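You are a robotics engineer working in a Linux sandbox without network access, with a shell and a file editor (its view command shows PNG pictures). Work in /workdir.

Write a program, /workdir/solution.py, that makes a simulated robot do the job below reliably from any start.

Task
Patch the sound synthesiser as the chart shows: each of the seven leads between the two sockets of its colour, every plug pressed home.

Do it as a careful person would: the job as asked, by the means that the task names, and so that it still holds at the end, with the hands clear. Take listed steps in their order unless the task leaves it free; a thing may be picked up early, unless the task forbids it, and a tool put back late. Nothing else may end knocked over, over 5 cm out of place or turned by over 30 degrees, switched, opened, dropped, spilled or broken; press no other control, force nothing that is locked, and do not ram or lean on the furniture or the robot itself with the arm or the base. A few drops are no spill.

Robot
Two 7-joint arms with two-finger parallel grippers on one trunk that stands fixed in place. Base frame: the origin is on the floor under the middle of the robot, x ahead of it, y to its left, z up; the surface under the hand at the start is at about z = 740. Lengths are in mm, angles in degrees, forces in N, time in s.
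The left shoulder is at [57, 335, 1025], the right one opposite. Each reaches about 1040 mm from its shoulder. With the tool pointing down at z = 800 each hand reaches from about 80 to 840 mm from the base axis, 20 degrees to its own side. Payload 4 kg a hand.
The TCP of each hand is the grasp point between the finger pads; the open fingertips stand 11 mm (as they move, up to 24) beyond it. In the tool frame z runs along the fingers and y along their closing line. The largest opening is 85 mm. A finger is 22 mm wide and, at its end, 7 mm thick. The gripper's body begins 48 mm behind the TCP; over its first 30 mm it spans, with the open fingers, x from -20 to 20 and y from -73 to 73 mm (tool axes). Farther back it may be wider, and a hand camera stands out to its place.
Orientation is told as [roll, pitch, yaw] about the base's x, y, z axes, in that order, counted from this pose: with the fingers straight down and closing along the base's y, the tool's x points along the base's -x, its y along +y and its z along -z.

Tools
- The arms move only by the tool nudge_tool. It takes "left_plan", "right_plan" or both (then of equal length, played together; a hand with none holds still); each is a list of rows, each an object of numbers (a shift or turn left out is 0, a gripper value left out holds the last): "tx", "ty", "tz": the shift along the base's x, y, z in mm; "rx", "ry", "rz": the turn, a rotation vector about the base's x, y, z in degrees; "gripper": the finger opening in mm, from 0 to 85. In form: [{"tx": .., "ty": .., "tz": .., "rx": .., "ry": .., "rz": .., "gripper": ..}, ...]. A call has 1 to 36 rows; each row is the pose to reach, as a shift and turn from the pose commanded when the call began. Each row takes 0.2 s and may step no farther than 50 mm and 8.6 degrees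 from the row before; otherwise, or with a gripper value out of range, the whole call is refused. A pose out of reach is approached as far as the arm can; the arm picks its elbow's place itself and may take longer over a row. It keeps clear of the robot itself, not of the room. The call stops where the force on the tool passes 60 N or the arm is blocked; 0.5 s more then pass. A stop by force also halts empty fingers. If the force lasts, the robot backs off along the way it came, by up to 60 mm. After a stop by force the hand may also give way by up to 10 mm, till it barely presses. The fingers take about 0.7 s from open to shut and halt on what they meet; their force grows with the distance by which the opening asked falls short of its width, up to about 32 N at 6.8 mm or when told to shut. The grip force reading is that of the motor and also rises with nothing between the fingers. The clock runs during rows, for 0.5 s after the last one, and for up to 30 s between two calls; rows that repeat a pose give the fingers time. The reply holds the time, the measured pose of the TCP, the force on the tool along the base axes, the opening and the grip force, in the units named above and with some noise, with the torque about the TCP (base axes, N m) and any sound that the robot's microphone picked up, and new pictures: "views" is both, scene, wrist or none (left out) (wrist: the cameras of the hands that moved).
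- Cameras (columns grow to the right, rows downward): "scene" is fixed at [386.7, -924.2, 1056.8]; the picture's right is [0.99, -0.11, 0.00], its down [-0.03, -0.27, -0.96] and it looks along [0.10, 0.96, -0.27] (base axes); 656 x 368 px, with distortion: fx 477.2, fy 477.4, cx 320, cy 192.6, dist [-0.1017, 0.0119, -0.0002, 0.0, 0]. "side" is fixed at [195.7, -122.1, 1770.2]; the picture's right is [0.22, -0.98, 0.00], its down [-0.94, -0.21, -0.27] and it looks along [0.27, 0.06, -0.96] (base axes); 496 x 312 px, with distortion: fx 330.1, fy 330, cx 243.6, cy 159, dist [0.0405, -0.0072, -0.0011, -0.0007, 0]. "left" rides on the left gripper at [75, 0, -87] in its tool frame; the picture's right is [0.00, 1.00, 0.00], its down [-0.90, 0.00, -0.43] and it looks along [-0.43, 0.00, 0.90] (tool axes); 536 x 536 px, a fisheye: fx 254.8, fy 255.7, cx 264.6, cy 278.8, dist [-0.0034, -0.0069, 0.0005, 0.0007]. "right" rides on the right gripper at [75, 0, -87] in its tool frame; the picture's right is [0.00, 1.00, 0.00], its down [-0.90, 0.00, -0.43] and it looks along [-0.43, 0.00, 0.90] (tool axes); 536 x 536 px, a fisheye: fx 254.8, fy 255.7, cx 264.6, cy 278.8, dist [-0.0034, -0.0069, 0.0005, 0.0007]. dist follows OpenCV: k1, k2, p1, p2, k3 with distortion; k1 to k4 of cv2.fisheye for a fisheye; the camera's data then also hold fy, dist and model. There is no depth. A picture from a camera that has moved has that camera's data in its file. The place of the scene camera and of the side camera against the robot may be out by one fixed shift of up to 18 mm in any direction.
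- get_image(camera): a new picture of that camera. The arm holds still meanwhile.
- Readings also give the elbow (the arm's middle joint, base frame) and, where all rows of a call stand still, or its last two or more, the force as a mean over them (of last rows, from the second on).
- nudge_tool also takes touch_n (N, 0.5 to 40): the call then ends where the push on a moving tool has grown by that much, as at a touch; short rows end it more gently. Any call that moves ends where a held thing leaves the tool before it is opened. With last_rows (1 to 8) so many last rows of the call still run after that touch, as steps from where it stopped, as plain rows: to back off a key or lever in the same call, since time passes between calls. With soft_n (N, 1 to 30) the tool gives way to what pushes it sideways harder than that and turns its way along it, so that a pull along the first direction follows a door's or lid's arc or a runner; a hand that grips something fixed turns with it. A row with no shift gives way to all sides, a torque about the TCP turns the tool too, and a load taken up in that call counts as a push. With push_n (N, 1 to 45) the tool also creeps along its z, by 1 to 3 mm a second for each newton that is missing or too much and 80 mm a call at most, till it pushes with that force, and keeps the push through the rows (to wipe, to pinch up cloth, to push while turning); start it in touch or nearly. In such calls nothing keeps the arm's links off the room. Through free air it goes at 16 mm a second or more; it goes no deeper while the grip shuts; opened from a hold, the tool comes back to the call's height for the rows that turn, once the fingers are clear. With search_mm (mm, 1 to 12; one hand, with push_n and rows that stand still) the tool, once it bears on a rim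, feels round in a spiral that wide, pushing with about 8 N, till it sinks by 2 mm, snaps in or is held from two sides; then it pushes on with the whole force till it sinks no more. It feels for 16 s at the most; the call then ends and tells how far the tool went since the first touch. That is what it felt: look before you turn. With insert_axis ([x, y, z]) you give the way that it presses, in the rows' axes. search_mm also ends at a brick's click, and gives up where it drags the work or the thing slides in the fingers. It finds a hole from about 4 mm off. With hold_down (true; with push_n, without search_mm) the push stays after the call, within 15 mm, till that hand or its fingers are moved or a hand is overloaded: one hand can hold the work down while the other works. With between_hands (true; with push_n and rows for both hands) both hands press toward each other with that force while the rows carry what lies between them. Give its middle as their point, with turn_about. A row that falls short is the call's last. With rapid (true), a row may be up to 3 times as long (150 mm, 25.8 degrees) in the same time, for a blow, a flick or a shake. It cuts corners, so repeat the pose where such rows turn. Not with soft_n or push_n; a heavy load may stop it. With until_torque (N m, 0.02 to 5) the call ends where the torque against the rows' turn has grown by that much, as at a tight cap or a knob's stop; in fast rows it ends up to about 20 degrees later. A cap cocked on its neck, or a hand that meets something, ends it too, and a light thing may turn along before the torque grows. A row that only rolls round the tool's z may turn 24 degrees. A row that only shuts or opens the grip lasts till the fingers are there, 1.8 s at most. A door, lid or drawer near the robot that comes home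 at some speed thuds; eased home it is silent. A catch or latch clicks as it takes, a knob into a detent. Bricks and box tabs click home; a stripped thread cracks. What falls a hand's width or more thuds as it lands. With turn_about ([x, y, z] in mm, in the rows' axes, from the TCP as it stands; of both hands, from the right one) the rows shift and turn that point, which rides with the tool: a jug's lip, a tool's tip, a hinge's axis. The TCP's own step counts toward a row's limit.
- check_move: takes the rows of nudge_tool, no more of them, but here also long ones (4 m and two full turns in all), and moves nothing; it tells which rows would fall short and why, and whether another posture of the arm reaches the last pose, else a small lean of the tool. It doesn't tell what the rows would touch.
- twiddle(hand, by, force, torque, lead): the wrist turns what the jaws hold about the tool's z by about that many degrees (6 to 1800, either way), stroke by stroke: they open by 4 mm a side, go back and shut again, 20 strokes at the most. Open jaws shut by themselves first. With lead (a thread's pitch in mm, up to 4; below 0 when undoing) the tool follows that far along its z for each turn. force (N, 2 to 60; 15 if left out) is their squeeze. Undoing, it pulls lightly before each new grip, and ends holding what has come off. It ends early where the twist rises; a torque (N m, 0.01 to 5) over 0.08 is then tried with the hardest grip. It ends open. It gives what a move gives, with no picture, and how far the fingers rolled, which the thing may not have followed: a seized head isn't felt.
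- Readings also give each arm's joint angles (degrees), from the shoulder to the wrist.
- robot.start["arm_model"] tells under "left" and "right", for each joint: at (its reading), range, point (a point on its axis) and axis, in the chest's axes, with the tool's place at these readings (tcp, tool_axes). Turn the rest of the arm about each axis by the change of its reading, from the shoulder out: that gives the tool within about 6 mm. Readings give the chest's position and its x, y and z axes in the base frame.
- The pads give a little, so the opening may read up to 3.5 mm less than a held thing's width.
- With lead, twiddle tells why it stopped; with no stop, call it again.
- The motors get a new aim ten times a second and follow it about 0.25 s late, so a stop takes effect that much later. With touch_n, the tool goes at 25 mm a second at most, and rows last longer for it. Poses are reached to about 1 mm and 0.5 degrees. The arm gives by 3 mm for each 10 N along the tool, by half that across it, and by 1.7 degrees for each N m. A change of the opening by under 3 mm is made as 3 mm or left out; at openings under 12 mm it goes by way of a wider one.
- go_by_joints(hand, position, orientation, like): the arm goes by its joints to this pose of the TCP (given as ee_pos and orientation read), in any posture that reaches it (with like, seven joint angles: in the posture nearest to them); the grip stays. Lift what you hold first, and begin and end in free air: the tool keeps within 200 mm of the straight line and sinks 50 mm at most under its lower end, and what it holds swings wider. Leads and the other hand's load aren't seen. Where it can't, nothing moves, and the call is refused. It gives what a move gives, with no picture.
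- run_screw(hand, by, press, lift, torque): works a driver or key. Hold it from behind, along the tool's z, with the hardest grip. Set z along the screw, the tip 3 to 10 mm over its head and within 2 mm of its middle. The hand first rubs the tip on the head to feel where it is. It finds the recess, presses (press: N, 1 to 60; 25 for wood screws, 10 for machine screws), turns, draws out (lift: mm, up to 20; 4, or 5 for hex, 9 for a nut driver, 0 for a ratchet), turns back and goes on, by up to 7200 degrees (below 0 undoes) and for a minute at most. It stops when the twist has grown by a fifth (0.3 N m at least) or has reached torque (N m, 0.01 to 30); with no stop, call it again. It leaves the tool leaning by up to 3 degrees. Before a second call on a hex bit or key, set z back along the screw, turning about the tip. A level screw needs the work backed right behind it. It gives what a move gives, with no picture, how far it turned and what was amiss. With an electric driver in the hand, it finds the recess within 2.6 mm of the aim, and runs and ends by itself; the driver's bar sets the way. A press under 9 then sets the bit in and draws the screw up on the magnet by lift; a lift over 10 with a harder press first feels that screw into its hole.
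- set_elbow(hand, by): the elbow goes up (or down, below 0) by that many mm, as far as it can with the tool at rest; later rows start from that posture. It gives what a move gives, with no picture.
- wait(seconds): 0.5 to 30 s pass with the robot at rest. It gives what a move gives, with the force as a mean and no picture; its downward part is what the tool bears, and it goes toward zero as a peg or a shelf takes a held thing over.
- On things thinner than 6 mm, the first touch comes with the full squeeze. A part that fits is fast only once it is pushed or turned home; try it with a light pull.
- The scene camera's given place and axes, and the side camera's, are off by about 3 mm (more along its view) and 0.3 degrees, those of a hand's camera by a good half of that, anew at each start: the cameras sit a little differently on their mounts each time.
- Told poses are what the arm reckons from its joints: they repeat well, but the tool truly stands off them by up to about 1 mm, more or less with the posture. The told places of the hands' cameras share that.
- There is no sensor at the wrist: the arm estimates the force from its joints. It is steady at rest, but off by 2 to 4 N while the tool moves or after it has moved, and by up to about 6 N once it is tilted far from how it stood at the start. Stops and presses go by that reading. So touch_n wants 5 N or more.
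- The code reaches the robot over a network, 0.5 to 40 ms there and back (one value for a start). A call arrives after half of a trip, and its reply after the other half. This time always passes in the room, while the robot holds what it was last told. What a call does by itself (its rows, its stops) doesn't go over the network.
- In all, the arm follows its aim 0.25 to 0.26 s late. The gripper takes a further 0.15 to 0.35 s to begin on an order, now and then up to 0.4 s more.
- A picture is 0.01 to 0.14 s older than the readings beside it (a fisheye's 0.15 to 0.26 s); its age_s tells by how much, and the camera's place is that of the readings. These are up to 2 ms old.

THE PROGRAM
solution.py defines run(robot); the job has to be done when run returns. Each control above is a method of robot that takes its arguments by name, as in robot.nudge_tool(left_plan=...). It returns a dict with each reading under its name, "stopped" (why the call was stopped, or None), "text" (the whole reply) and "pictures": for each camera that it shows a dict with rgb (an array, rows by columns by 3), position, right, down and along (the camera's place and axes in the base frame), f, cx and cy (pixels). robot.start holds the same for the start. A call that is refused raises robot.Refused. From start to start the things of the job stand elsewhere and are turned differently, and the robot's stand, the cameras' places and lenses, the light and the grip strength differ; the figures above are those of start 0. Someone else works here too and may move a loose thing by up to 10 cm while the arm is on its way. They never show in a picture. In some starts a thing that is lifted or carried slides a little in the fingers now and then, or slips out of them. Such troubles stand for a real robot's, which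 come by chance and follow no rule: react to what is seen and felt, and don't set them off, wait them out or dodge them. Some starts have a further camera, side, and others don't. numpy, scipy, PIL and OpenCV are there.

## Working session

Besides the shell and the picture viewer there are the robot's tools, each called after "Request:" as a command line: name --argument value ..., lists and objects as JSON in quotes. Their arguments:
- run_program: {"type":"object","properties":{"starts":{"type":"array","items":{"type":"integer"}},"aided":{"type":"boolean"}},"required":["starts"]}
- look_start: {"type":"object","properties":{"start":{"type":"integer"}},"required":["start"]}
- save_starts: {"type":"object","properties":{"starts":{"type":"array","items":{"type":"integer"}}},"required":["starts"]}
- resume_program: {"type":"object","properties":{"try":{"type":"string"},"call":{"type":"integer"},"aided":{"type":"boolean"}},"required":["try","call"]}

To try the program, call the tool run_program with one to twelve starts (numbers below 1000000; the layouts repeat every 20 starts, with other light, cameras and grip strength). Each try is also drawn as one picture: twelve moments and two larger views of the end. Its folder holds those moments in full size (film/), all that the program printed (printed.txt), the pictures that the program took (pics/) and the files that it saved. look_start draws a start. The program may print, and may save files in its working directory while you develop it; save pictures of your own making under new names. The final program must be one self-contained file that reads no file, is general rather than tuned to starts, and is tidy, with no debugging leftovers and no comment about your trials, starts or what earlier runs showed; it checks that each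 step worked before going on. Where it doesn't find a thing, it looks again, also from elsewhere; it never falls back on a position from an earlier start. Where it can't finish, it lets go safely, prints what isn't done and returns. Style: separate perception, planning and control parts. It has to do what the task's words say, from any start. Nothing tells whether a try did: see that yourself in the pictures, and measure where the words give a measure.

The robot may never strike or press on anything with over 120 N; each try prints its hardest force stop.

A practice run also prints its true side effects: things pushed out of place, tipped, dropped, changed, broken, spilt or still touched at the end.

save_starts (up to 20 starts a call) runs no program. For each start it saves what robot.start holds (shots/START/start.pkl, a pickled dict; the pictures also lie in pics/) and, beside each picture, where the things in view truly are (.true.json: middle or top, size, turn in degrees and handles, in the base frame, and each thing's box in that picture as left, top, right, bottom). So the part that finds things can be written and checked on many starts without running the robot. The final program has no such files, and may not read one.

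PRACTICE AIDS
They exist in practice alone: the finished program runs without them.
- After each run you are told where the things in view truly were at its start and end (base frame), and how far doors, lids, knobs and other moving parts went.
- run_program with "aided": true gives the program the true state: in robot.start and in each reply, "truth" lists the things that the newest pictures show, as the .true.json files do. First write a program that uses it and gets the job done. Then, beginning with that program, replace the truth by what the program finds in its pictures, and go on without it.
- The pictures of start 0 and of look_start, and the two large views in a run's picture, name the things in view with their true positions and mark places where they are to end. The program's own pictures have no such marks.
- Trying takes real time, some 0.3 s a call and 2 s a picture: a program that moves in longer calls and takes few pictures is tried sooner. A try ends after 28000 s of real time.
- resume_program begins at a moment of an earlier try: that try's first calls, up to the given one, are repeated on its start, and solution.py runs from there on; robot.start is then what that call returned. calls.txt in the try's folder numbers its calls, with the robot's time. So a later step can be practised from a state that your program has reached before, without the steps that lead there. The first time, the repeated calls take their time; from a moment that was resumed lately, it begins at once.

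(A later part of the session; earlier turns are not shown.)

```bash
        self.go({hand: reach.leaned(choice.pose.backed(SAFE_Z - choice.pose.p[2]))}, [{hand: choice.pose.backed(40.0)}],
                openings={hand: TABLE_OPENING}, rest=1)
        plugs = lying_plugs(arms.look(hand), colour, choice.plug.middle, 16.0)[:1]
        choice = choose_pick(room, self.reaches, plugs, [0.0], [hand])
        if not choice or choice.pose.gap(arms.pose(hand))[1] > 25.0:
            raise Setback("the plug isn't where it was")
        arms.move([{hand: choice.pose.backed(13.0)}], step=15.0)
        arms.move([{hand: choice.pose}], step=3.0, touch=9.0)
        if arms.pose(hand).p[2] > choice.pose.p[2] + 4.0:
            arms.move([{hand: choice.pose.backed(60.0)}])
            raise Setback("the fingers came down on something")
        self.close_on(hand, choice.plug)
        arms.move([{hand: reach.leaned(choice.pose.shifted(height * Z))} for height in (110.0, 250.0)], step=30.0)

    def present(self, holder):
        """Let the lead hang from one hand, with the other ready to look; that one lets go of any plug."""
        receiver = OTHER[holder]
        spot = hang_spot(self.room, receiver)
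        ends = {holder: hang_pose(holder, self.grips[holder], spot)}
        if self.grips[receiver]:
            yaw = -SIDE[receiver] * 45.0
            self.go({**ends, receiver: upright(UPRIGHT_GRIP, spot - 35.0 * heading(yaw) + 55.0 * Z, yaw)})
            self.let_go(receiver, WIDE, 50.0)
        self.go({**ends, receiver: side_look(receiver, spot)}, openings={receiver: WIDE}, rest=5)
        return spot

    def hand_over(self, colour, holder):
        """Let the other hand take the plug that hangs from this one."""
        arms, receiver = self.arms, OTHER[holder]
        spot = self.present(holder)
        for attempt in range(1, 4):
            aside = arms.look(receiver)
            plug = hanging_plug([aside], colour, spot, 90.0 + 20.0 * attempt)
            if plug:
                break
            self.go({receiver: side_look(receiver, spot, attempt)}, rest=3)
        else:
            self.put_down()
            raise Setback("no plug hangs from the lead")
        rough = Plug(plug.middle - BARREL / 2 * Z, -Z)
        arms.move([{receiver: air_grasp(receiver, rough).backed(65.0).shifted(-20.0 * heading(-SIDE[receiver] * 25.0))}], rest=1)
        plug = hanging_plug([aside, arms.look(receiver)], colour, plug.middle, 40.0)
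        if not plug:
            raise Setback("the hanging plug doesn't keep still")
        grasp = air_grasp(receiver, plug)
        arms.move([{receiver: grasp.backed(45.0)}, {receiver: grasp}], openings={receiver: HANDOVER_OPENING}, step=18.0)
        self.close_on(receiver, plug)

    def gauge(self, colour, hands):
        """Measure how the plugs sit in these hands, each with the other hand's camera at its side."""
        room = self.room
        anchors = [room.socket(socket) for socket in self.patch[colour] if socket in room.seated]
        middle = anchors[0] - 45.0 * X if anchors else room.panel.p - 90.0 * X
        middle = np.array([max(middle[0], 400.0), middle[1], CARRY_Z])
        for hand in hands:
            self.go(gauging_poses(self.grips, hand, middle), rest=1)
            grip = held_plug(self.arms.look(hand), colour, self.grips[hand], self.arms.look(OTHER[hand]))
            if grip.score > HELD_MATCH:
                self.grips[hand] = grip
                self.gauged.add(hand)
            else:
                self.makeshift.add(hand)

    def put_down(self):
        """Lay whatever the hands hold on the table beside the synthesiser, and draw back."""
        for hand in HANDS:
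            if self.grips[hand] and self.grips[OTHER[hand]]:
                self.let_go(hand, WIDE, 60.0)
            elif self.grips[hand]:
                spot = self.room.panel.world((-90.0, SIDE[hand] * 250.0, 0.0))
                above = Pose(np.array([spot[0] + 60.0, spot[1], 1130.0]), attitude(0.0, -15.0))
                self.go({hand: above, OTHER[hand]: park_pose(OTHER[hand])},
                        [{hand: Pose(np.array([spot[0], spot[1], self.room.table_z + 55.0]), TOOL_DOWN)}])
                self.let_go(hand, HANDOVER_OPENING, 120.0)

    # ---- At the sockets ----

    def aim(self, colour, hand, socket):
        """Look past the held plug at its socket. Gives the socket's place as this hand's camera has it."""
        view = self.arms.look(hand)
        panel = self.panel_in(view)
        old = self.grips[hand]
        grip = held_plug(view, colour, old)
        if grip.score < HELD_MATCH or np.linalg.norm(grip.shoulder - old.shoulder) > 3.0:
            self.gauged.discard(hand)
            raise Setback("the plug has shifted in the fingers")
        return view.on_level(view.project(panel.world(socket_place(socket))), self.room.panel.p[2])

    def enter(self, colour, hand, socket, yaw):
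        """Feel the pin into its socket. A pin that lands on the panel shows where the tip truly is."""
        arms = self.arms
        for _ in range(4):
            mouth = self.aim(colour, hand, socket)
            grip = self.grips[hand]
            level = upright(grip, mouth + PIN * Z, yaw)
            arms.settle(hand, level.shifted(3.5 * Z))
            arms.move([{hand: arms.pose(hand).shifted(-15.0 * Z)}], step=1.7, touch=10.0)
            depth = level.p[2] - arms.pose(hand).p[2]
            if depth > ENTERED:
                return level, False
            tool = arms.pose(hand)
            sight = unit(grip.tip - arms.mounts[hand])
            self.grips[hand] = Plug(grip.shoulder + sight * np.clip(depth / (tool.R @ sight)[2], -5.0, 5.0), grip.axis)
            arms.move([{hand: tool.shifted(5.0 * Z)}], rest=1)
        arms.move([{hand: tool}], step=1.7, touch=6.0)
        return level, True

    def plug_in(self, colour, hand, socket):
        """Put the plug that a hand holds into a socket and press it home."""
        arms, room, other = self.arms, self.room, OTHER[hand]
        yaw = socket_yaw(room, hand, self.grips[hand], socket)
        hover = upright(self.grips[hand], room.socket(socket) + (PIN + 6.0) * Z, yaw)
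        aside = waiting_pose(room, other, self.grips[other], socket) if self.grips[other] else park_pose(other)
        self.go({hand: upright(self.grips[hand], np.r_[room.socket(socket)[:2], CARRY_Z - 15.0], yaw), other: aside})
        arms.move([{hand: hover}], step=22.0, rest=1)
        level, must_search = self.enter(colour, hand, socket, yaw)
        reached, snapped = arms.press(hand, 20.0, search=4.0 if must_search else None)
        if not snapped and level.p[2] - reached.p[2] < STANDING:
            arms.move([{hand: hover}])
            self.gauged.discard(hand)
            raise Setback("the pin didn't go into its socket")
        if not snapped:
            arms.press(hand, 26.0)
        room.seated[socket] = colour
        self.let_go(hand, SOCKET_OPENING, 50.0)
        self.see_home(hand, socket)

    def see_home(self, hand, socket):
        """From just behind a socket: check that its plug is home, and press it again if it stands proud."""
        for force in (22.0, 26.0, 30.0, None):
            height = self.plug_height(hand, socket)
            if height < HOME_HEIGHT:
                return
            if force:
                self.take_standing(hand, socket, height)
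                self.arms.press(hand, force)
                self.let_go(hand, SOCKET_OPENING, 50.0)
        raise Setback("a plug doesn't go home")

    def plug_height(self, hand, socket):
        view = self.arms.look(hand)
        height, match = standing_plug(view, self.room.seated[socket], self.panel_in(view), socket)
        if match < SEATED_MATCH:
            del self.room.seated[socket]
            raise Setback("a plug isn't in its socket")
        return height

    def face_socket(self, hand, socket):
        """Bring an empty hand to just behind the plug in a socket."""
        grasp = upright(UPRIGHT_GRIP, self.room.socket(socket), socket_yaw(self.room, hand, UPRIGHT_GRIP, socket))
        other = OTHER[hand]
        aside = waiting_pose(self.room, other, self.grips[other], socket) if self.grips[other] else park_pose(other)
        self.go({hand: grasp.backed(120.0), other: aside}, [{hand: grasp.backed(50.0)}], openings={hand: SOCKET_OPENING}, rest=1)

    def take_standing(self, hand, socket, height):
        plug = Plug(self.room.socket(socket) + height * Z, -Z)
        grasp = upright(UPRIGHT_GRIP, plug.shoulder, tool_yaw(hand, self.arms.pose(hand).R))
        self.arms.move([{hand: grasp.backed(20.0)}], step=15.0)
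        self.arms.move([{hand: grasp}], step=4.0, touch=12.0)
        self.close_on(hand, plug)

    def unplug(self, hand, socket):
        """Pull a plug out again, so that the lead can be taken afresh."""
        self.face_socket(hand, socket)
        self.take_standing(hand, socket, self.plug_height(hand, socket))
        del self.room.seated[socket]
        pose = self.arms.pose(hand)
        self.arms.move([{hand: pose.shifted(30.0 * Z)}], step=8.0)
        self.arms.move([{hand: pose.shifted((100.0 if self.grips[OTHER[hand]] else 300.0) * Z)}], step=25.0)

    # ---- Lead by lead ----

    def take_stock(self):
        """Note plugs that have slipped out of the fingers, or so far that only the cord is held."""
        for hand in HANDS:
            if self.grips[hand] and self.arms.width(hand) < 2.0:
                self.forget_grip(hand)
            elif self.grips[hand] and not 9.5 < self.arms.width(hand) < 12.8:
                self.makeshift.add(hand)

    def next_step(self, colour):
        """Do the one thing that the lead needs next."""
        self.take_stock()
        sockets = dict(zip(HANDS, sorted(self.patch[colour])))
        filled = [hand for hand in HANDS if sockets[hand] in self.room.seated]
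        holders = [hand for hand in HANDS if self.grips[hand]]
        ready = [hand for hand in holders if hand not in self.makeshift and fit_to_insert(self.grips[hand])]
        if len(ready) + len(filled) == 2:
            unsure = [hand for hand in ready if hand not in self.gauged]
            if unsure:
                self.gauge(colour, unsure)
            else:
                self.plug_in(colour, ready[0], sockets[ready[0]])
        elif filled:
            self.unplug(OTHER[holders[0]] if holders else filled[0], sockets[filled[0]])
        elif holders:
            self.hand_over(colour, (ready or holders)[0])
        else:
            self.pick_up(colour)

    def patched(self, colour):
        return all(socket in self.room.seated for socket in self.patch[colour])

    def patch_lead(self, colour):
        for _ in range(30):
            if self.patched(colour):
                return
            try:
                self.next_step(colour)
            except Setback as setback:
                print(f"{colour} lead: {setback}")
        self.put_down()

    def inspect(self):
        """Look at every plug again. Gives whether all are still in and home."""
        room = self.room
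        self.go({hand: inspection_pose(room, hand) for hand in HANDS}, openings=dict.fromkeys(HANDS, WIDE), rest=1)
        views = [(view, self.panel_in(view)) for view in map(self.arms.look, HANDS)]
        all_home = True
        for socket, colour in list(room.seated.items()):
            height, match = max((standing_plug(view, colour, panel, socket) for view, panel in views), key=lambda fit: fit[1])
            if match < SEATED_MATCH or height >= HOME_HEIGHT:
                hand = "left" if socket_place(socket)[1] > 0 else "right"
                try:
                    self.face_socket(hand, socket)
                    self.see_home(hand, socket)
                except Setback as setback:
                    print(f"{colour} lead: {setback}")
                    all_home = False
        return all_home

    def do(self):
        self.find_synthesiser()
        self.study_chart()
        self.survey(list(self.patch))
        for _ in range(3):
            for colour in patch_order(self.patch):
                self.patch_lead(colour)
            if self.inspect() and all(map(self.patched, self.patch)):
                return

    def finish(self):
        if self.room.panel:
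            self.take_stock()
            self.put_down()
            self.go({hand: park_pose(hand) for hand in HANDS})


def run(robot):
    job = Job(robot)
    for stage in (job.do, job.finish):
        try:
            stage()
        except Setback as setback:
            print(f"Stopped: {setback}")
    missing = [colour for colour in TINTS if colour not in job.patch or not job.patched(colour)]
    print("Not patched: " + ", ".join(missing) if missing else "All seven leads are patched.")
E
cat > dev/debug.py <<'E'


# ---- development only ----
import pickle as _pk, functools as _ft, traceback as _tb
np.set_printoptions(precision=1,suppress=True,linewidth=200)
_LOG=[]; _S={}
class _Proxy:
    def __init__(s,r): s.r=r; s.start=r.start; s.Refused=r.Refused; _LOG.append(('start',{},r.start)); _S['o']=r.start
    def __getattr__(s,n):
        f=getattr(s.r,n)
        def g(**k):
            o=f(**k); _LOG.append((n,k,o))
            if 'truth' in o: _S['truth']=o['truth']
            if 'left_ee_pos' in o:
                _S['o']=o
                if o.get('heard') or (o['stopped'] and 'as much as was asked' not in o['stopped']): _p('  !',o.get('heard'),(o['stopped'] or '')[:150])
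            return o
        return g
def _p(*a): print(f"[{len(_LOG)-1}|{_S['o']['time']:.0f}]",*a)
def _tr(colour,pt):
    t=[x for x in _S.get('truth',[]) if x['name']==colour+' plug']
    if not t: return ''
    x=min(t,key=lambda x:np.linalg.norm(np.array(x['centre'])-pt)); return f"err {pt-np.array(x['centre'])} tilt {x['tilt']}"
def _wrapfn(name,show):
    f=globals()[name]
    def g(*a,**k):
        r=f(*a,**k); _p('  ',name,show(r,*a,**k)); return r
    globals()[name]=g
_wrapfn('hanging_plug',lambda r,views,c,around,reach:r and f"{len(views)} {r.score:.2f} off {r.shoulder-around} tilt {angle_between(r.axis,-Z):.0f} "+_tr(c,r.at(10)))
_wrapfn('held_plug',lambda r,own,c,g,other=None:f"{'2' if other else '1'} {r.score:.2f} {g.shoulder} {grip_slant(g):.1f} -> {r.shoulder} {grip_slant(r):.1f} tilt {angle_between(own.tool.R@r.axis,-Z):.1f} "+_tr(c,own.tool.world(r.at(10))))
_wrapfn('standing_plug',lambda r,v,c,p,s:f"{c} {s} h {r[0]} m {r[1]:.2f}")
_wrapfn('read_chart',lambda r,*a:f"{r} {a[1].p}")
def _wrapm(cls,name,show=None):
    f=getattr(cls,name)
    def g(s,*a,**k):
        if not show: _p(name,*[x for x in a if isinstance(x,(str,tuple,list))])
        r=f(s,*a,**k)
        if show: _p('  ',name,show(s,r,*a,**k))
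        return r
    setattr(cls,name,g)
for _n in 'survey pick_up hand_over gauge put_down plug_in unplug inspect face_socket'.split(): _wrapm(Job,_n)
_wrapm(Job,'close_on',lambda s,r,h,p:f"{h} w {s.arms.width(h)} f {s.arms.state[h+'_grasp_force']} {s.grips[h].shoulder} {grip_slant(s.grips[h]):.0f} at {p.middle}")
def _aim(s,r,c,h,so): _S['mouth']=r; return f"{r-s.room.socket(so)}"
_wrapm(Job,'aim',_aim)
def _ent(s,r,c,h,so,yaw):
    t=s.arms.pose(h); d=(t.p-r[0].p)@turn(Z,yaw); _S['level']=r[0]; return f"fwd/left/z {d} F {s.arms.state[h+'_contact_force']} search {r[1]} "+_tr(c,t.world(s.grips[h].at(10)))
_wrapm(Job,'enter',_ent)
_wrapm(Arms,'press',lambda s,r,h,f,search=None:f"{f} {r[0].p-_S['level'].p} {r[1]}")
_run=run
def run(robot):
    try: _run(_Proxy(robot))
    except Exception: print(_tb.format_exc())
    finally:
        for n,k,o in _LOG:
            for p in o.get('pictures',{}).values(): p['rgb']=cv2.imencode('.png',np.asarray(p['rgb']))[1]
        _pk.dump(_LOG,open('log.pkl','wb'))
E
cat > mk.sh <<'E'
#!/bin/bash
cd /workdir; cat src/*.py > solution.py
for f in "$@"; do cat dev/$f.py >> solution.py; done
python3 -c "import solution" && python3 -m pyflakes solution.py 2>/dev/null | head
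E
chmod +x mk.sh
python3 - <<'E'
s=open('/workdir/dev/off.py').read()
s=s.replace("if h in HANDS and last: out.append","if np.ndim(p['rgb'])<3: p['rgb']=cv2.imdecode(p['rgb'],1)\n            if h in HANDS and last: out.append")
s=s.replace("""    M={}
    for h in HANDS:
""","""    M={}; L=logviews(run)
    for h in HANDS:
        f=[x for x in L if x[0]==h and x[4].get('arm_model')]
        if f: M[h]=camera_mount([View(*f[0][1:4])]); continue
""").replace("for h,p,T,w,o in logviews(run)]","for h,p,T,w,o in L]")
open('/workdir/dev/off.py','w').write(s)
E
cat > dev/two.py <<'E'
_po=patch_order
def patch_order(p): return _po(p)[:2]
def _do(self):
    self.find_synthesiser(); self.study_chart(); self.survey(list(self.patch))
    for c in patch_order(self.patch): self.patch_lead(c)
    self.inspect()
Job.do=_do
E
sed -i 's/for _ in range(30):/for _ in range(MOST_STEPS):/; s/^HOME_HEIGHT = 2.5/MOST_STEPS = 30\nHOME_HEIGHT = 2.5/' src/h_job.py; echo "MOST_STEPS=9" >> dev/two.py
./mk.sh debug two
cat > t.py <<'E'
exec(open('dev/off.py').read())
for i in range(20):
    s=pickle.load(open(f'/workdir/shots/{i}/start.pkl','rb')); R={h:Reach(s['arm_model'][h],np.array(s['chest position'])) for h in HANDS}
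    T=truths(i); out=[]
    for k,v in T.items():
        if 'plug' in k:
            e=[min(R[h].excess(Pose(np.array(t['centre'])+[0,0,20.],TOOL_DOWN)) for h in HANDS) for t in v]
            if max(e)>0: out.append((k,np.round(e)))
    print(i,s['chest position'],out)
E
python3 t.py
```

```text
0 [0.0, 0.0, 1024.8] []
1 [-0.0, -0.2, 1024.7] []
2 [-0.2, 0.1, 1024.8] []
3 [-0.1, -0.1, 1025.0] []
4 [-0.1, 0.1, 1025.0] []
5 [-0.0, -0.0, 1024.6] []
6 [0.0, 0.1, 1024.7] [('blue plug', array([-34.,   1.]))]
7 [0.0, 0.0, 1024.7] []
8 [0.2, 0.0, 1024.8] []
9 [-0.2, 0.2, 1024.9] []
10 [-0.0, 0.0, 1025.0] []
11 [-0.0, -0.1, 1024.8] []
12 [-0.2, -0.1, 1024.9] []
13 [-0.1, -0.0, 1024.9] []
14 [-0.2, 0.0, 1024.7] []
15 [0.0, 0.1, 1024.7] []
16 [-0.1, -0.1, 1024.9] []
17 [0.1, 0.0, 1024.9] []
18 [0.1, 0.0, 1024.8] [('red plug', array([-4., 35.]))]
19 [0.0, -0.1, 1024.8] []
```

```bash
cd /workdir && wc -l src/*.py dev/debug.py dev/two.py && cat mk.sh && cat src/a_head.py src/b_view.py
```

```text
  131 src/a_head.py
  151 src/b_view.py
  104 src/c_panel.py
   98 src/d_colour.py
  190 src/e_plugs.py
  273 src/f_plan.py
  115 src/g_control.py
  380 src/h_job.py
   56 dev/debug.py
    8 dev/two.py
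 1506 total
#!/bin/bash
cd /workdir; cat src/*.py > solution.py
for f in "$@"; do cat dev/$f.py >> solution.py; done
python3 -c "import solution" && python3 -m pyflakes solution.py 2>/dev/null | head
"""Patch a desktop synthesiser as its chart shows.

One hand lifts a lead by a plug, the other takes the plug that hangs from it, and each hand
presses its plug into the socket that the chart names. Lengths are in mm, angles in degrees.

Parts: geometry, perception, planning, control, and the job itself.
"""
import itertools
from dataclasses import dataclass, field

import cv2
import numpy as np
from scipy import ndimage, optimize
from scipy.spatial.transform import Rotation

# ======================================================================================
# Geometry
# ======================================================================================

X, Y, Z = np.eye(3)
TOOL_DOWN = np.diag([-1.0, 1.0, -1.0])
HANDS = ("left", "right")
SIDE = {"left": 1.0, "right": -1.0}
OTHER = {"left": "right", "right": "left"}

TABLE_Z = 740.0
PANEL_HEIGHT = 45.0
COLUMN_PITCH, ROW_PITCH = 54.0, 34.0
SOCKETS = [(c, r) for c, rows in enumerate((2, 3, 3, 3, 3, 1)) for r in range(rows)]
CASE_FRONT, CASE_BACK, CASE_HALF_WIDTH = -62.0, 100.0, 175.0

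PIN, BARREL, RELIEF = 14.0, 26.0, 8.0
PIN_RADIUS, BARREL_RADIUS, CORD_RADIUS = 1.75, 5.5, 1.9
CORD_LENGTH = 300.0

FINGER_TIP, FINGER_HALF_WIDTH = 24.0, 11.0
CAMERA_IN_TOOL = np.array([75.0, 0.0, -87.0])


def unit(v):
    v = np.asarray(v, float)
    return v / np.maximum(np.linalg.norm(v, axis=-1, keepdims=True), 1e-9)


def turn(axis, degrees):
    return Rotation.from_rotvec(unit(axis) * np.radians(degrees)).as_matrix()


def heading(degrees):
    return np.array([np.cos(np.radians(degrees)), np.sin(np.radians(degrees)), 0.0])


def bearing(v):
    return float(np.degrees(np.arctan2(v[1], v[0])))


def wrap(degrees):
    return (degrees + 180.0) % 360.0 - 180.0


def angle_between(a, b):
    return float(np.degrees(np.arccos(np.clip(unit(a) @ unit(b), -1.0, 1.0))))


def attitude(yaw, pitch):
    """Tool axes: pitch below 0 points the fingers along the yaw, with the camera underneath."""
    return turn(Z, yaw) @ turn(Y, pitch) @ TOOL_DOWN


@dataclass
class Pose:
    p: np.ndarray
    R: np.ndarray

    def world(self, local):
        return self.p + np.asarray(local, float) @ self.R.T

    def local(self, world):
        return (np.asarray(world, float) - self.p) @ self.R

    def shifted(self, by):
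        return Pose(self.p + np.asarray(by, float), self.R)

    def backed(self, distance):
        return self.shifted(-distance * self.R[:, 2])

    def blend(self, other, share):
        spin = Rotation.from_matrix(other.R @ self.R.T).as_rotvec()
        return Pose(self.p + share * (other.p - self.p),
                    Rotation.from_rotvec(share * spin).as_matrix() @ self.R)

    def gap(self, other):
        """Distance and angle to another pose."""
        return (float(np.linalg.norm(other.p - self.p)),
                float(np.degrees(Rotation.from_matrix(other.R @ self.R.T).magnitude())))


def placing(local, world, R):
    """The tool pose with axes R that puts a point of the tool on a point of the room."""
    return Pose(np.asarray(world, float) - R @ np.asarray(local, float), R)


def socket_place(socket):
    """A socket (column, row) in the panel's frame: x towards the knobs, y to the left."""
    return np.array([ROW_PITCH * (1 - socket[1]), COLUMN_PITCH * (2.5 - socket[0]), 0.0])


@dataclass
class Plug:
    """A plug by its shoulder (where the pin leaves the barrel) and the way its pin points."""
    shoulder: np.ndarray
    axis: np.ndarray
    score: float = 0.0

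    def at(self, behind):
        return self.shoulder - behind * self.axis

    @property
    def tip(self):
        return self.at(-PIN)

    @property
    def middle(self):
        return self.at(BARREL / 2)

    def seen_from(self, pose):
        return Plug(pose.local(self.shoulder), self.axis @ pose.R, self.score)

    def carried_by(self, pose):
        return Plug(pose.world(self.shoulder), pose.R @ self.axis, self.score)


# ======================================================================================
# Perception: cameras
# ======================================================================================

FIELD_OF_VIEW = 58.0


class View:
    """A picture from a hand's fisheye camera, with the pose of the tool that carried it."""

    def __init__(self, picture, tool, opening, mount=CAMERA_IN_TOOL):
        self.rgb = np.asarray(picture["rgb"], np.float32)
        self.tool, self.opening = tool, opening
        self.position = tool.world(mount)
        u, _, vt = np.linalg.svd(np.array([picture["right"], picture["down"], picture["along"]], float))
        self.axes = u @ vt
        self.focal = np.array([picture["f"], picture.get("fy", picture["f"])], float)
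        self.centre = np.array([picture["cx"], picture["cy"]], float)
        self.dist = np.asarray(picture.get("dist", np.zeros(4)), float)
        self.log = np.log(cv2.GaussianBlur(self.rgb, (0, 0), 0.6) + 6.0)
        self.light = self.log.mean(axis=2)
        self.maps = {}

    def _bend(self, angle):
        k, a = self.dist, angle * angle
        return 1 + a * (k[0] + a * (k[1] + a * (k[2] + a * k[3])))

    def project(self, points):
        q = (np.asarray(points, float) - self.position) @ self.axes.T
        radius = np.maximum(np.hypot(q[..., 0], q[..., 1]), 1e-9)
        angle = np.minimum(np.arctan2(radius, q[..., 2]), 1.5)
        return q[..., :2] * (angle * self._bend(angle) / radius)[..., None] * self.focal + self.centre

    def ray(self, pixels):
        flat = (np.asarray(pixels, float) - self.centre) / self.focal
        bent = np.maximum(np.linalg.norm(flat, axis=-1), 1e-9)
        angle = bent
        for _ in range(5):
            angle = bent / self._bend(angle)
        q = np.concatenate([flat * (np.sin(angle) / bent)[..., None], np.cos(angle)[..., None]], axis=-1)
        return q @ self.axes

    def on_level(self, pixels, z):
        ray = self.ray(pixels)
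        return self.position + ray * ((z - self.position[2]) / np.minimum(ray[..., 2], -1e-3))[..., None]

    def sample(self, image, points):
        return pick(image, self.project(points))

    def in_field(self, points):
        return unit(np.asarray(points, float) - self.position) @ self.axes[2] > np.cos(np.radians(FIELD_OF_VIEW))

    def behind_gripper(self, points):
        """Whether the line of sight to each point runs into the camera's own gripper."""
        eye = self.tool.local(self.position)
        way = self.tool.local(points) - eye
        half = self.opening / 2
        tip = finger_tip(self.opening)
        hidden = np.zeros(way.shape[:-1], bool)
        for x in (19.0, 11.0, 0.0, -11.0):
            share = (x - eye[0]) / np.minimum(way[..., 0], -1e-6)
            y, z = np.abs(eye[1] + share * way[..., 1]), eye[2] + share * way[..., 2]
            pad = (z < tip + 1) & (y > half - 0.5) & (y < half + 10 + 0.12 * (tip - z)) & (x < 12)
            links = (z < tip - 34) & (y > np.interp(z, [-50, tip - 40], [3, half - 1])) \
                & (y < np.interp(z, [-70, tip - 34], [80, half + 30]))
            hidden |= (share < 1) & (pad | links | ((z < -44) & (y < 80)))
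        return hidden

    def sees(self, points):
        return self.in_field(points) & ~self.behind_gripper(points)


def finger_tip(opening):
    """How far the fingertips stand beyond the TCP."""
    return float(np.interp(opening, [0, 12, 25, 40, 55, 70, 85], [24.0, 24.0, 23.5, 22.0, 19.6, 16.0, 11.0]))


def pick(image, pixels):
    """Bilinear samples of an image at pixel positions of any shape."""
    flat = np.asarray(pixels, np.float32).reshape(-1, 2)
    count, width = len(flat), 4096
    padded = np.zeros((-(-count // width) * width, 2), np.float32) if count > width else flat
    if count > width:
        padded[:count] = flat
    grid = padded.reshape(-1, min(width, len(padded)), 2)
    values = cv2.remap(image, grid, None, cv2.INTER_LINEAR, borderMode=cv2.BORDER_REPLICATE)
    return values.reshape((-1,) + image.shape[2:])[:count].reshape(np.shape(pixels)[:-1] + image.shape[2:])


def level_grid(centre, half_x, half_y, step, z):
    """Points of a level rectangle; rows run along x and columns along y."""
    xs = centre[0] + np.arange(-half_x, half_x + step / 2, step)
    ys = centre[1] + np.arange(-half_y, half_y + step / 2, step)
    gx, gy = np.meshgrid(xs, ys, indexing="ij")
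    return np.stack([gx, gy, np.full_like(gx, z)], axis=-1)


def climb(score, start, steps, rounds=4, shrink=0.5):
    """Maximise a score that takes many parameter rows at once, by a shrinking pattern search."""
    best, steps = np.array(start, float), np.array(steps, float)
    if len(best) <= 4:
        pattern = np.array(list(itertools.product((0, -1, 1), repeat=len(best))), float)
    else:
        every = np.array(list(itertools.product((0, -1, 1), repeat=len(best))), float)
        pattern = every[np.abs(every).sum(axis=1) <= 3]
    value = 0.0
    for _ in range(rounds):
        for _ in range(12):
            trials = best + pattern * steps
            values = score(trials)
            winner = int(np.argmax(values))
            best, value = trials[winner], float(values[winner])
            if winner == 0:
                break
        steps = steps * shrink
    return best, value


PAD_OUTLINE = np.array([[9.0, 50.76, 1.0], [9.0, 50.76, 10.8], [9.0, 42.5, 10.8],
                        [-10.33, 42.5, 10.7], [-10.33, 42.5, -12.0]])


def camera_mount(views):
    """Where the camera truly sits on its gripper, from the outline of the wide open fingertips."""
    shares = np.linspace(0.2, 0.8, 7)[:, None]
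    points, ahead = [], []
    for a, b in zip(PAD_OUTLINE[:-1], PAD_OUTLINE[1:]):
        points.append(a + shares * (b - a))
        ahead.append(points[-1] + unit(b - a))
    mirror = np.array([1.0, -1.0, 1.0])
    points, ahead = np.vstack(points), np.vstack(ahead)
    points, ahead = np.vstack([points, points * mirror]), np.vstack([ahead, ahead * mirror])
    outward = np.repeat([1.0, -1.0], len(points) // 2)[:, None]

    def contrast(offsets):
        total = np.zeros(len(offsets))
        for view in views:
            here = view.project(view.tool.world(points - offsets[:, None]))
            along = unit(view.project(view.tool.world(ahead - offsets[:, None])) - here)
            normal = outward * np.stack([-along[..., 1], along[..., 0]], axis=-1)
            grey = view.rgb.mean(axis=2)
            outside, inside = pick(grey, here + 0.9 * normal), pick(grey, here - 0.9 * normal)
            level = pick(grey, here + 3.0 * normal) + 10.0
            total += np.clip((outside - inside) / np.maximum(level, outside + 10.0), -0.1, 0.6).mean(axis=1)
        return total / len(views) - 0.0002 * (offsets ** 2).sum(axis=1)

    coarse = np.array(list(itertools.product(*[np.arange(-span, span + 0.1, 0.8) for span in (4.8, 4.8, 8.0)])))
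    offset, _ = climb(contrast, coarse[np.argmax(contrast(coarse))], [0.4] * 3)
    return views[0].tool.local(views[0].position) + offset
```

```bash
cd /workdir && cat src/c_panel.py src/d_colour.py
```

```text
# ======================================================================================
# Perception: the panel
# ======================================================================================

def _panel_marks():
    """Dark points of the panel's print, each with two light points beside it."""
    dark, beside = [], []
    for socket in SOCKETS:
        for degrees in range(0, 360, 30):
            way = heading(degrees)
            dark.append(socket_place(socket) + 4.7 * way)
            beside.append([socket_place(socket) + 7.3 * way] * 2)
    for y in COLUMN_PITCH * np.arange(-2, 3):
        for x in np.arange(-52.0, 60.0, 6.0):
            dark.append([x, y, 0.0])
            beside.append([[x, y - 2.4, 0.0], [x, y + 2.4, 0.0]])
    return np.array(dark), np.array(beside)


PANEL_DARK, PANEL_BESIDE = _panel_marks()


def panel_pose(x, y, z, yaw):
    return Pose(np.array([x, y, z], float), turn(Z, yaw))


def _panel_template(step):
    """The panel's dark print as seen from above, with a margin."""
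    grid = level_grid((0.0, 0.0), 66.0, 168.0, 0.5, 0.0)
    dark = np.zeros(grid.shape[:2], np.float32)
    for socket in SOCKETS:
        dark[np.linalg.norm(grid - socket_place(socket), axis=-1) < 6.0] = 1.0
    for y in COLUMN_PITCH * np.arange(-2, 3):
        dark[(np.abs(grid[..., 1] - y) < 1.0) & (grid[..., 0] > -60.0)] = 1.0
    for column in range(6):
        knob = socket_place((column, 1)) + 64.0 * X
        dark[np.linalg.norm(grid - knob, axis=-1) < 9.0] = 1.0
    dark[(np.abs(grid[..., 1]) > 161.0) | ((grid[..., 0] < -58.5) & (grid[..., 0] > -62.0))] = 1.0
    size = (int(168.0 / step) * 2 + 1, int(66.0 / step) * 2 + 1)
    return _band(-cv2.resize(dark, size, interpolation=cv2.INTER_AREA), step)


def _band(image, step):
    return cv2.GaussianBlur(image, (0, 0), 2.2 / step) - cv2.GaussianBlur(image, (0, 0), 8.0 / step)


def search_panel(view, around, reach, yaws):
    """Likely poses of the panel within reach of a point, the best match first."""
    step = 2.0
    template = _panel_template(step)
    grid = level_grid((0.0, 0.0), reach + 66.0, reach + 168.0, step, 0.0)
    found = []
    for yaw in yaws:
        frame = panel_pose(around[0], around[1], TABLE_Z + PANEL_HEIGHT, yaw)
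        points = frame.world(grid)
        seen = cv2.erode(view.sees(points).astype(np.uint8), np.ones((5, 5), np.uint8))
        image = np.clip(_band(view.sample(view.light, points), step), -0.3, 0.2) * seen
        match = cv2.matchTemplate(image, template, cv2.TM_CCORR)
        energy = cv2.matchTemplate(image ** 2, np.ones_like(template), cv2.TM_CCORR)
        match /= np.sqrt((energy + 0.001 * template.size) * (template ** 2).sum())
        i, j = np.unravel_index(np.argmax(match), match.shape)
        found.append((float(match[i, j]), Pose(frame.world([i * step - reach, j * step - reach, 0.0]), frame.R)))
    return [pose for _, pose in sorted(found, key=lambda item: -item[0])[:3]]


def _print_contrast(view, params, dark, beside):
    """For rows of (x, y, z, yaw): how much darker each printed mark is than what lies beside it."""
    cos, sin = np.cos(np.radians(params[:, 3:])), np.sin(np.radians(params[:, 3:]))

    def light(marks):
        points = np.stack([params[:, :1] + cos * marks[:, 0] - sin * marks[:, 1],
                           params[:, 1:2] + sin * marks[:, 0] + cos * marks[:, 1],
                           params[:, 2:3] + marks[:, 2]], axis=-1)
        return view.sample(view.light, points)

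    return np.tanh((0.5 * (light(beside[:, 0]) + light(beside[:, 1])) - light(dark)) / 0.7)


def fit_panel(view, guess, slack=3.0):
    """The panel's pose as this view has it, and how well its print matches (0 to 1)."""
    points = guess.world(PANEL_DARK)
    sight = points - view.position
    pixels_per_mm = view.focal[0] * np.abs(unit(sight)[:, 2]) / np.linalg.norm(sight, axis=1)
    usable = view.sees(points) & (pixels_per_mm > 0.3)
    if usable.sum() < 40:
        return guess, 0.0
    dark, beside = PANEL_DARK[usable], PANEL_BESIDE[usable]

    def score(params):
        return _print_contrast(view, params, dark, beside).mean(axis=1)

    start = np.r_[guess.p, bearing(guess.R[:, 0])]
    shifts = np.arange(-slack, slack + 0.1, 1.0)
    trials = start + np.array(list(itertools.product(shifts, shifts, (-1.5, 0, 1.5), (-0.7, 0, 0.7))))
    best, _ = climb(score, trials[np.argmax(score(trials))], [0.8, 0.8, 0.6, 0.4], rounds=5, shrink=0.6)
    matched = _print_contrast(view, best[None], dark, beside)[0]
    return panel_pose(*best), float((matched > 0.12).mean())


def find_panel(view, around, reach, yaws):
    fits = [fit_panel(view, guess) for guess in search_panel(view, around, reach, yaws)]
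    return max(fits, key=lambda fit: fit[1])



# ======================================================================================
# Perception: colours
# ======================================================================================

# Tints are (log red - log green, log blue - log green), counted from the table's wood.
WOOD_TINT = np.array([0.255, -0.335], np.float32)
TINTS = {"red": (0.70, 0.18), "yellow": (0.01, -0.72), "orange": (0.45, -0.36), "blue": (-0.47, 0.82),
         "purple": (0.14, 0.88), "green": (-0.76, -0.12), "white": (-0.18, 0.26)}
BACKGROUND_TINTS = [(0.0, 0.0), (0.08, -0.08)]


def tint_map(view):
    """Each pixel's tint, with the picture's colour cast taken out by way of the wood."""
    if "tint" not in view.maps:
        tint = view.log[..., ::2] - view.log[..., 1:2]
        lit = tint[::3, ::3][view.light[::3, ::3] > np.log(45.0)]
        wood = WOOD_TINT
        for _ in range(6):
            near = lit[np.linalg.norm(lit - wood, axis=1) < 0.13]
            wood = near.mean(axis=0) if len(near) > 300 else wood
        view.maps["tint"] = tint - wood
    return view.maps["tint"]


def likeness(view, colour):
    """From 0 to 1 for each pixel: how much more it looks like this colour than like any other."""
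    if colour not in view.maps:
        tint, own = tint_map(view), np.array(TINTS[colour], np.float32)
        rivals = np.array(BACKGROUND_TINTS + [t for name, t in TINTS.items() if name != colour], np.float32)
        ways = (own - rivals) / ((own - rivals) ** 2).sum(axis=1, keepdims=True)
        margin = (tint @ ways.T - (ways * (own + rivals) / 2).sum(axis=1)).min(axis=2)
        result = np.clip(0.5 + 1.5 * margin, 0.0, 1.0)
        if colour == "white":
            usual = np.percentile(view.light[100:-100:3, 100:-100:3], 70)
            result *= np.clip(1.0 + (view.light - usual + 0.45) / 0.35, 0.0, 1.0)
        view.maps[colour] = result.astype(np.float32)
    return view.maps[colour]


def woodenness(view, points):
    """The share of these points that show bare wood."""
    return float((np.linalg.norm(view.sample(tint_map(view), points), axis=-1) < 0.17).mean())


# ======================================================================================
# Perception: the chart
# ======================================================================================

CHART_HALF_WIDTH, CHART_LENGTH, CHART_LEAN = 215.0, 300.0, 27.0
CHART_DOTS = np.array([[63.6 * (column - 2.5), 201.0 - 40.0 * row, 0.0] for column, row in SOCKETS])


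def chart_pose(x, y, z, yaw, lean):
    """The chart's frame: from the middle of its lower edge, x to the right and y up its face."""
    up = np.sin(np.radians(lean)) * heading(yaw) + np.cos(np.radians(lean)) * Z
    right = heading(yaw - 90.0)
    return Pose(np.array([x, y, z], float), np.c_[right, up, np.cross(right, up)])


def find_chart(view, panel):
    """The pose of the chart behind the panel, from the grid of dots in its diagram."""
    paper = np.log(cv2.medianBlur(view.rgb.astype(np.uint8), 21) + np.float32(6.0))
    spots = cv2.erode(np.tanh(np.linalg.norm(view.log - paper, axis=2) / 0.6), np.ones((4, 4), np.uint8))
    spots = cv2.GaussianBlur(spots, (0, 0), 1.6) - cv2.GaussianBlur(spots, (0, 0), 6.0)

    def score(params):
        return np.array([view.sample(spots, chart_pose(*row).world(CHART_DOTS)).mean() for row in params])

    feet = panel.world(level_grid((200.0, 0.0), 140.0, 240.0, 4.0, -PANEL_HEIGHT)).reshape(-1, 3)
    starts = []
    for yaw in bearing(panel.R[:, 0]) + np.arange(-45.0, 46.0, 3.0):
        dots = chart_pose(0.0, 0.0, 0.0, yaw, CHART_LEAN).world(CHART_DOTS)
        values = view.sample(spots, feet[:, None] + dots).mean(axis=1)
        starts.append((values.max(), np.r_[feet[np.argmax(values)], yaw, CHART_LEAN]))
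    starts.sort(key=lambda start: -start[0])
    fits = [climb(score, start, [2.0, 2.0, 1.0, 1.0, 0.3], rounds=2) for _, start in starts[:3]]
    return chart_pose(*max(fits, key=lambda fit: fit[1])[0])


def read_chart(view, chart):
    """The two sockets that the chart gives each colour, or None if it doesn't read clearly."""
    dots = chart.world(CHART_DOTS)
    if not view.sees(dots).all():
        return None
    ring = np.array([heading(degrees) for degrees in range(0, 360, 30)])
    inside = chart.world(CHART_DOTS[:, None] + 3.0 * ring)
    tints = np.median(view.sample(tint_map(view), inside), axis=1)
    lighter = np.median(view.sample(view.light, inside), axis=1) \
        - np.median(view.sample(view.light, chart.world(CHART_DOTS[:, None] + 15.0 * ring)), axis=1)
    names = [name for name in TINTS for _ in range(2)]
    costs = np.linalg.norm(tints[:, None] - np.array([TINTS[name] for name in names]), axis=2)
    costs[:, [name == "white" for name in names]] += 3.0 * np.maximum(0.05 - lighter, 0.0)[:, None]
    rows, columns = optimize.linear_sum_assignment(costs)
    if any(costs[row, column] > min(0.55, costs[row].min() + 0.05) for row, column in zip(rows, columns)):
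        return None
    return {name: [SOCKETS[row] for row, column in zip(rows, columns) if names[column] == name] for name in TINTS}
```

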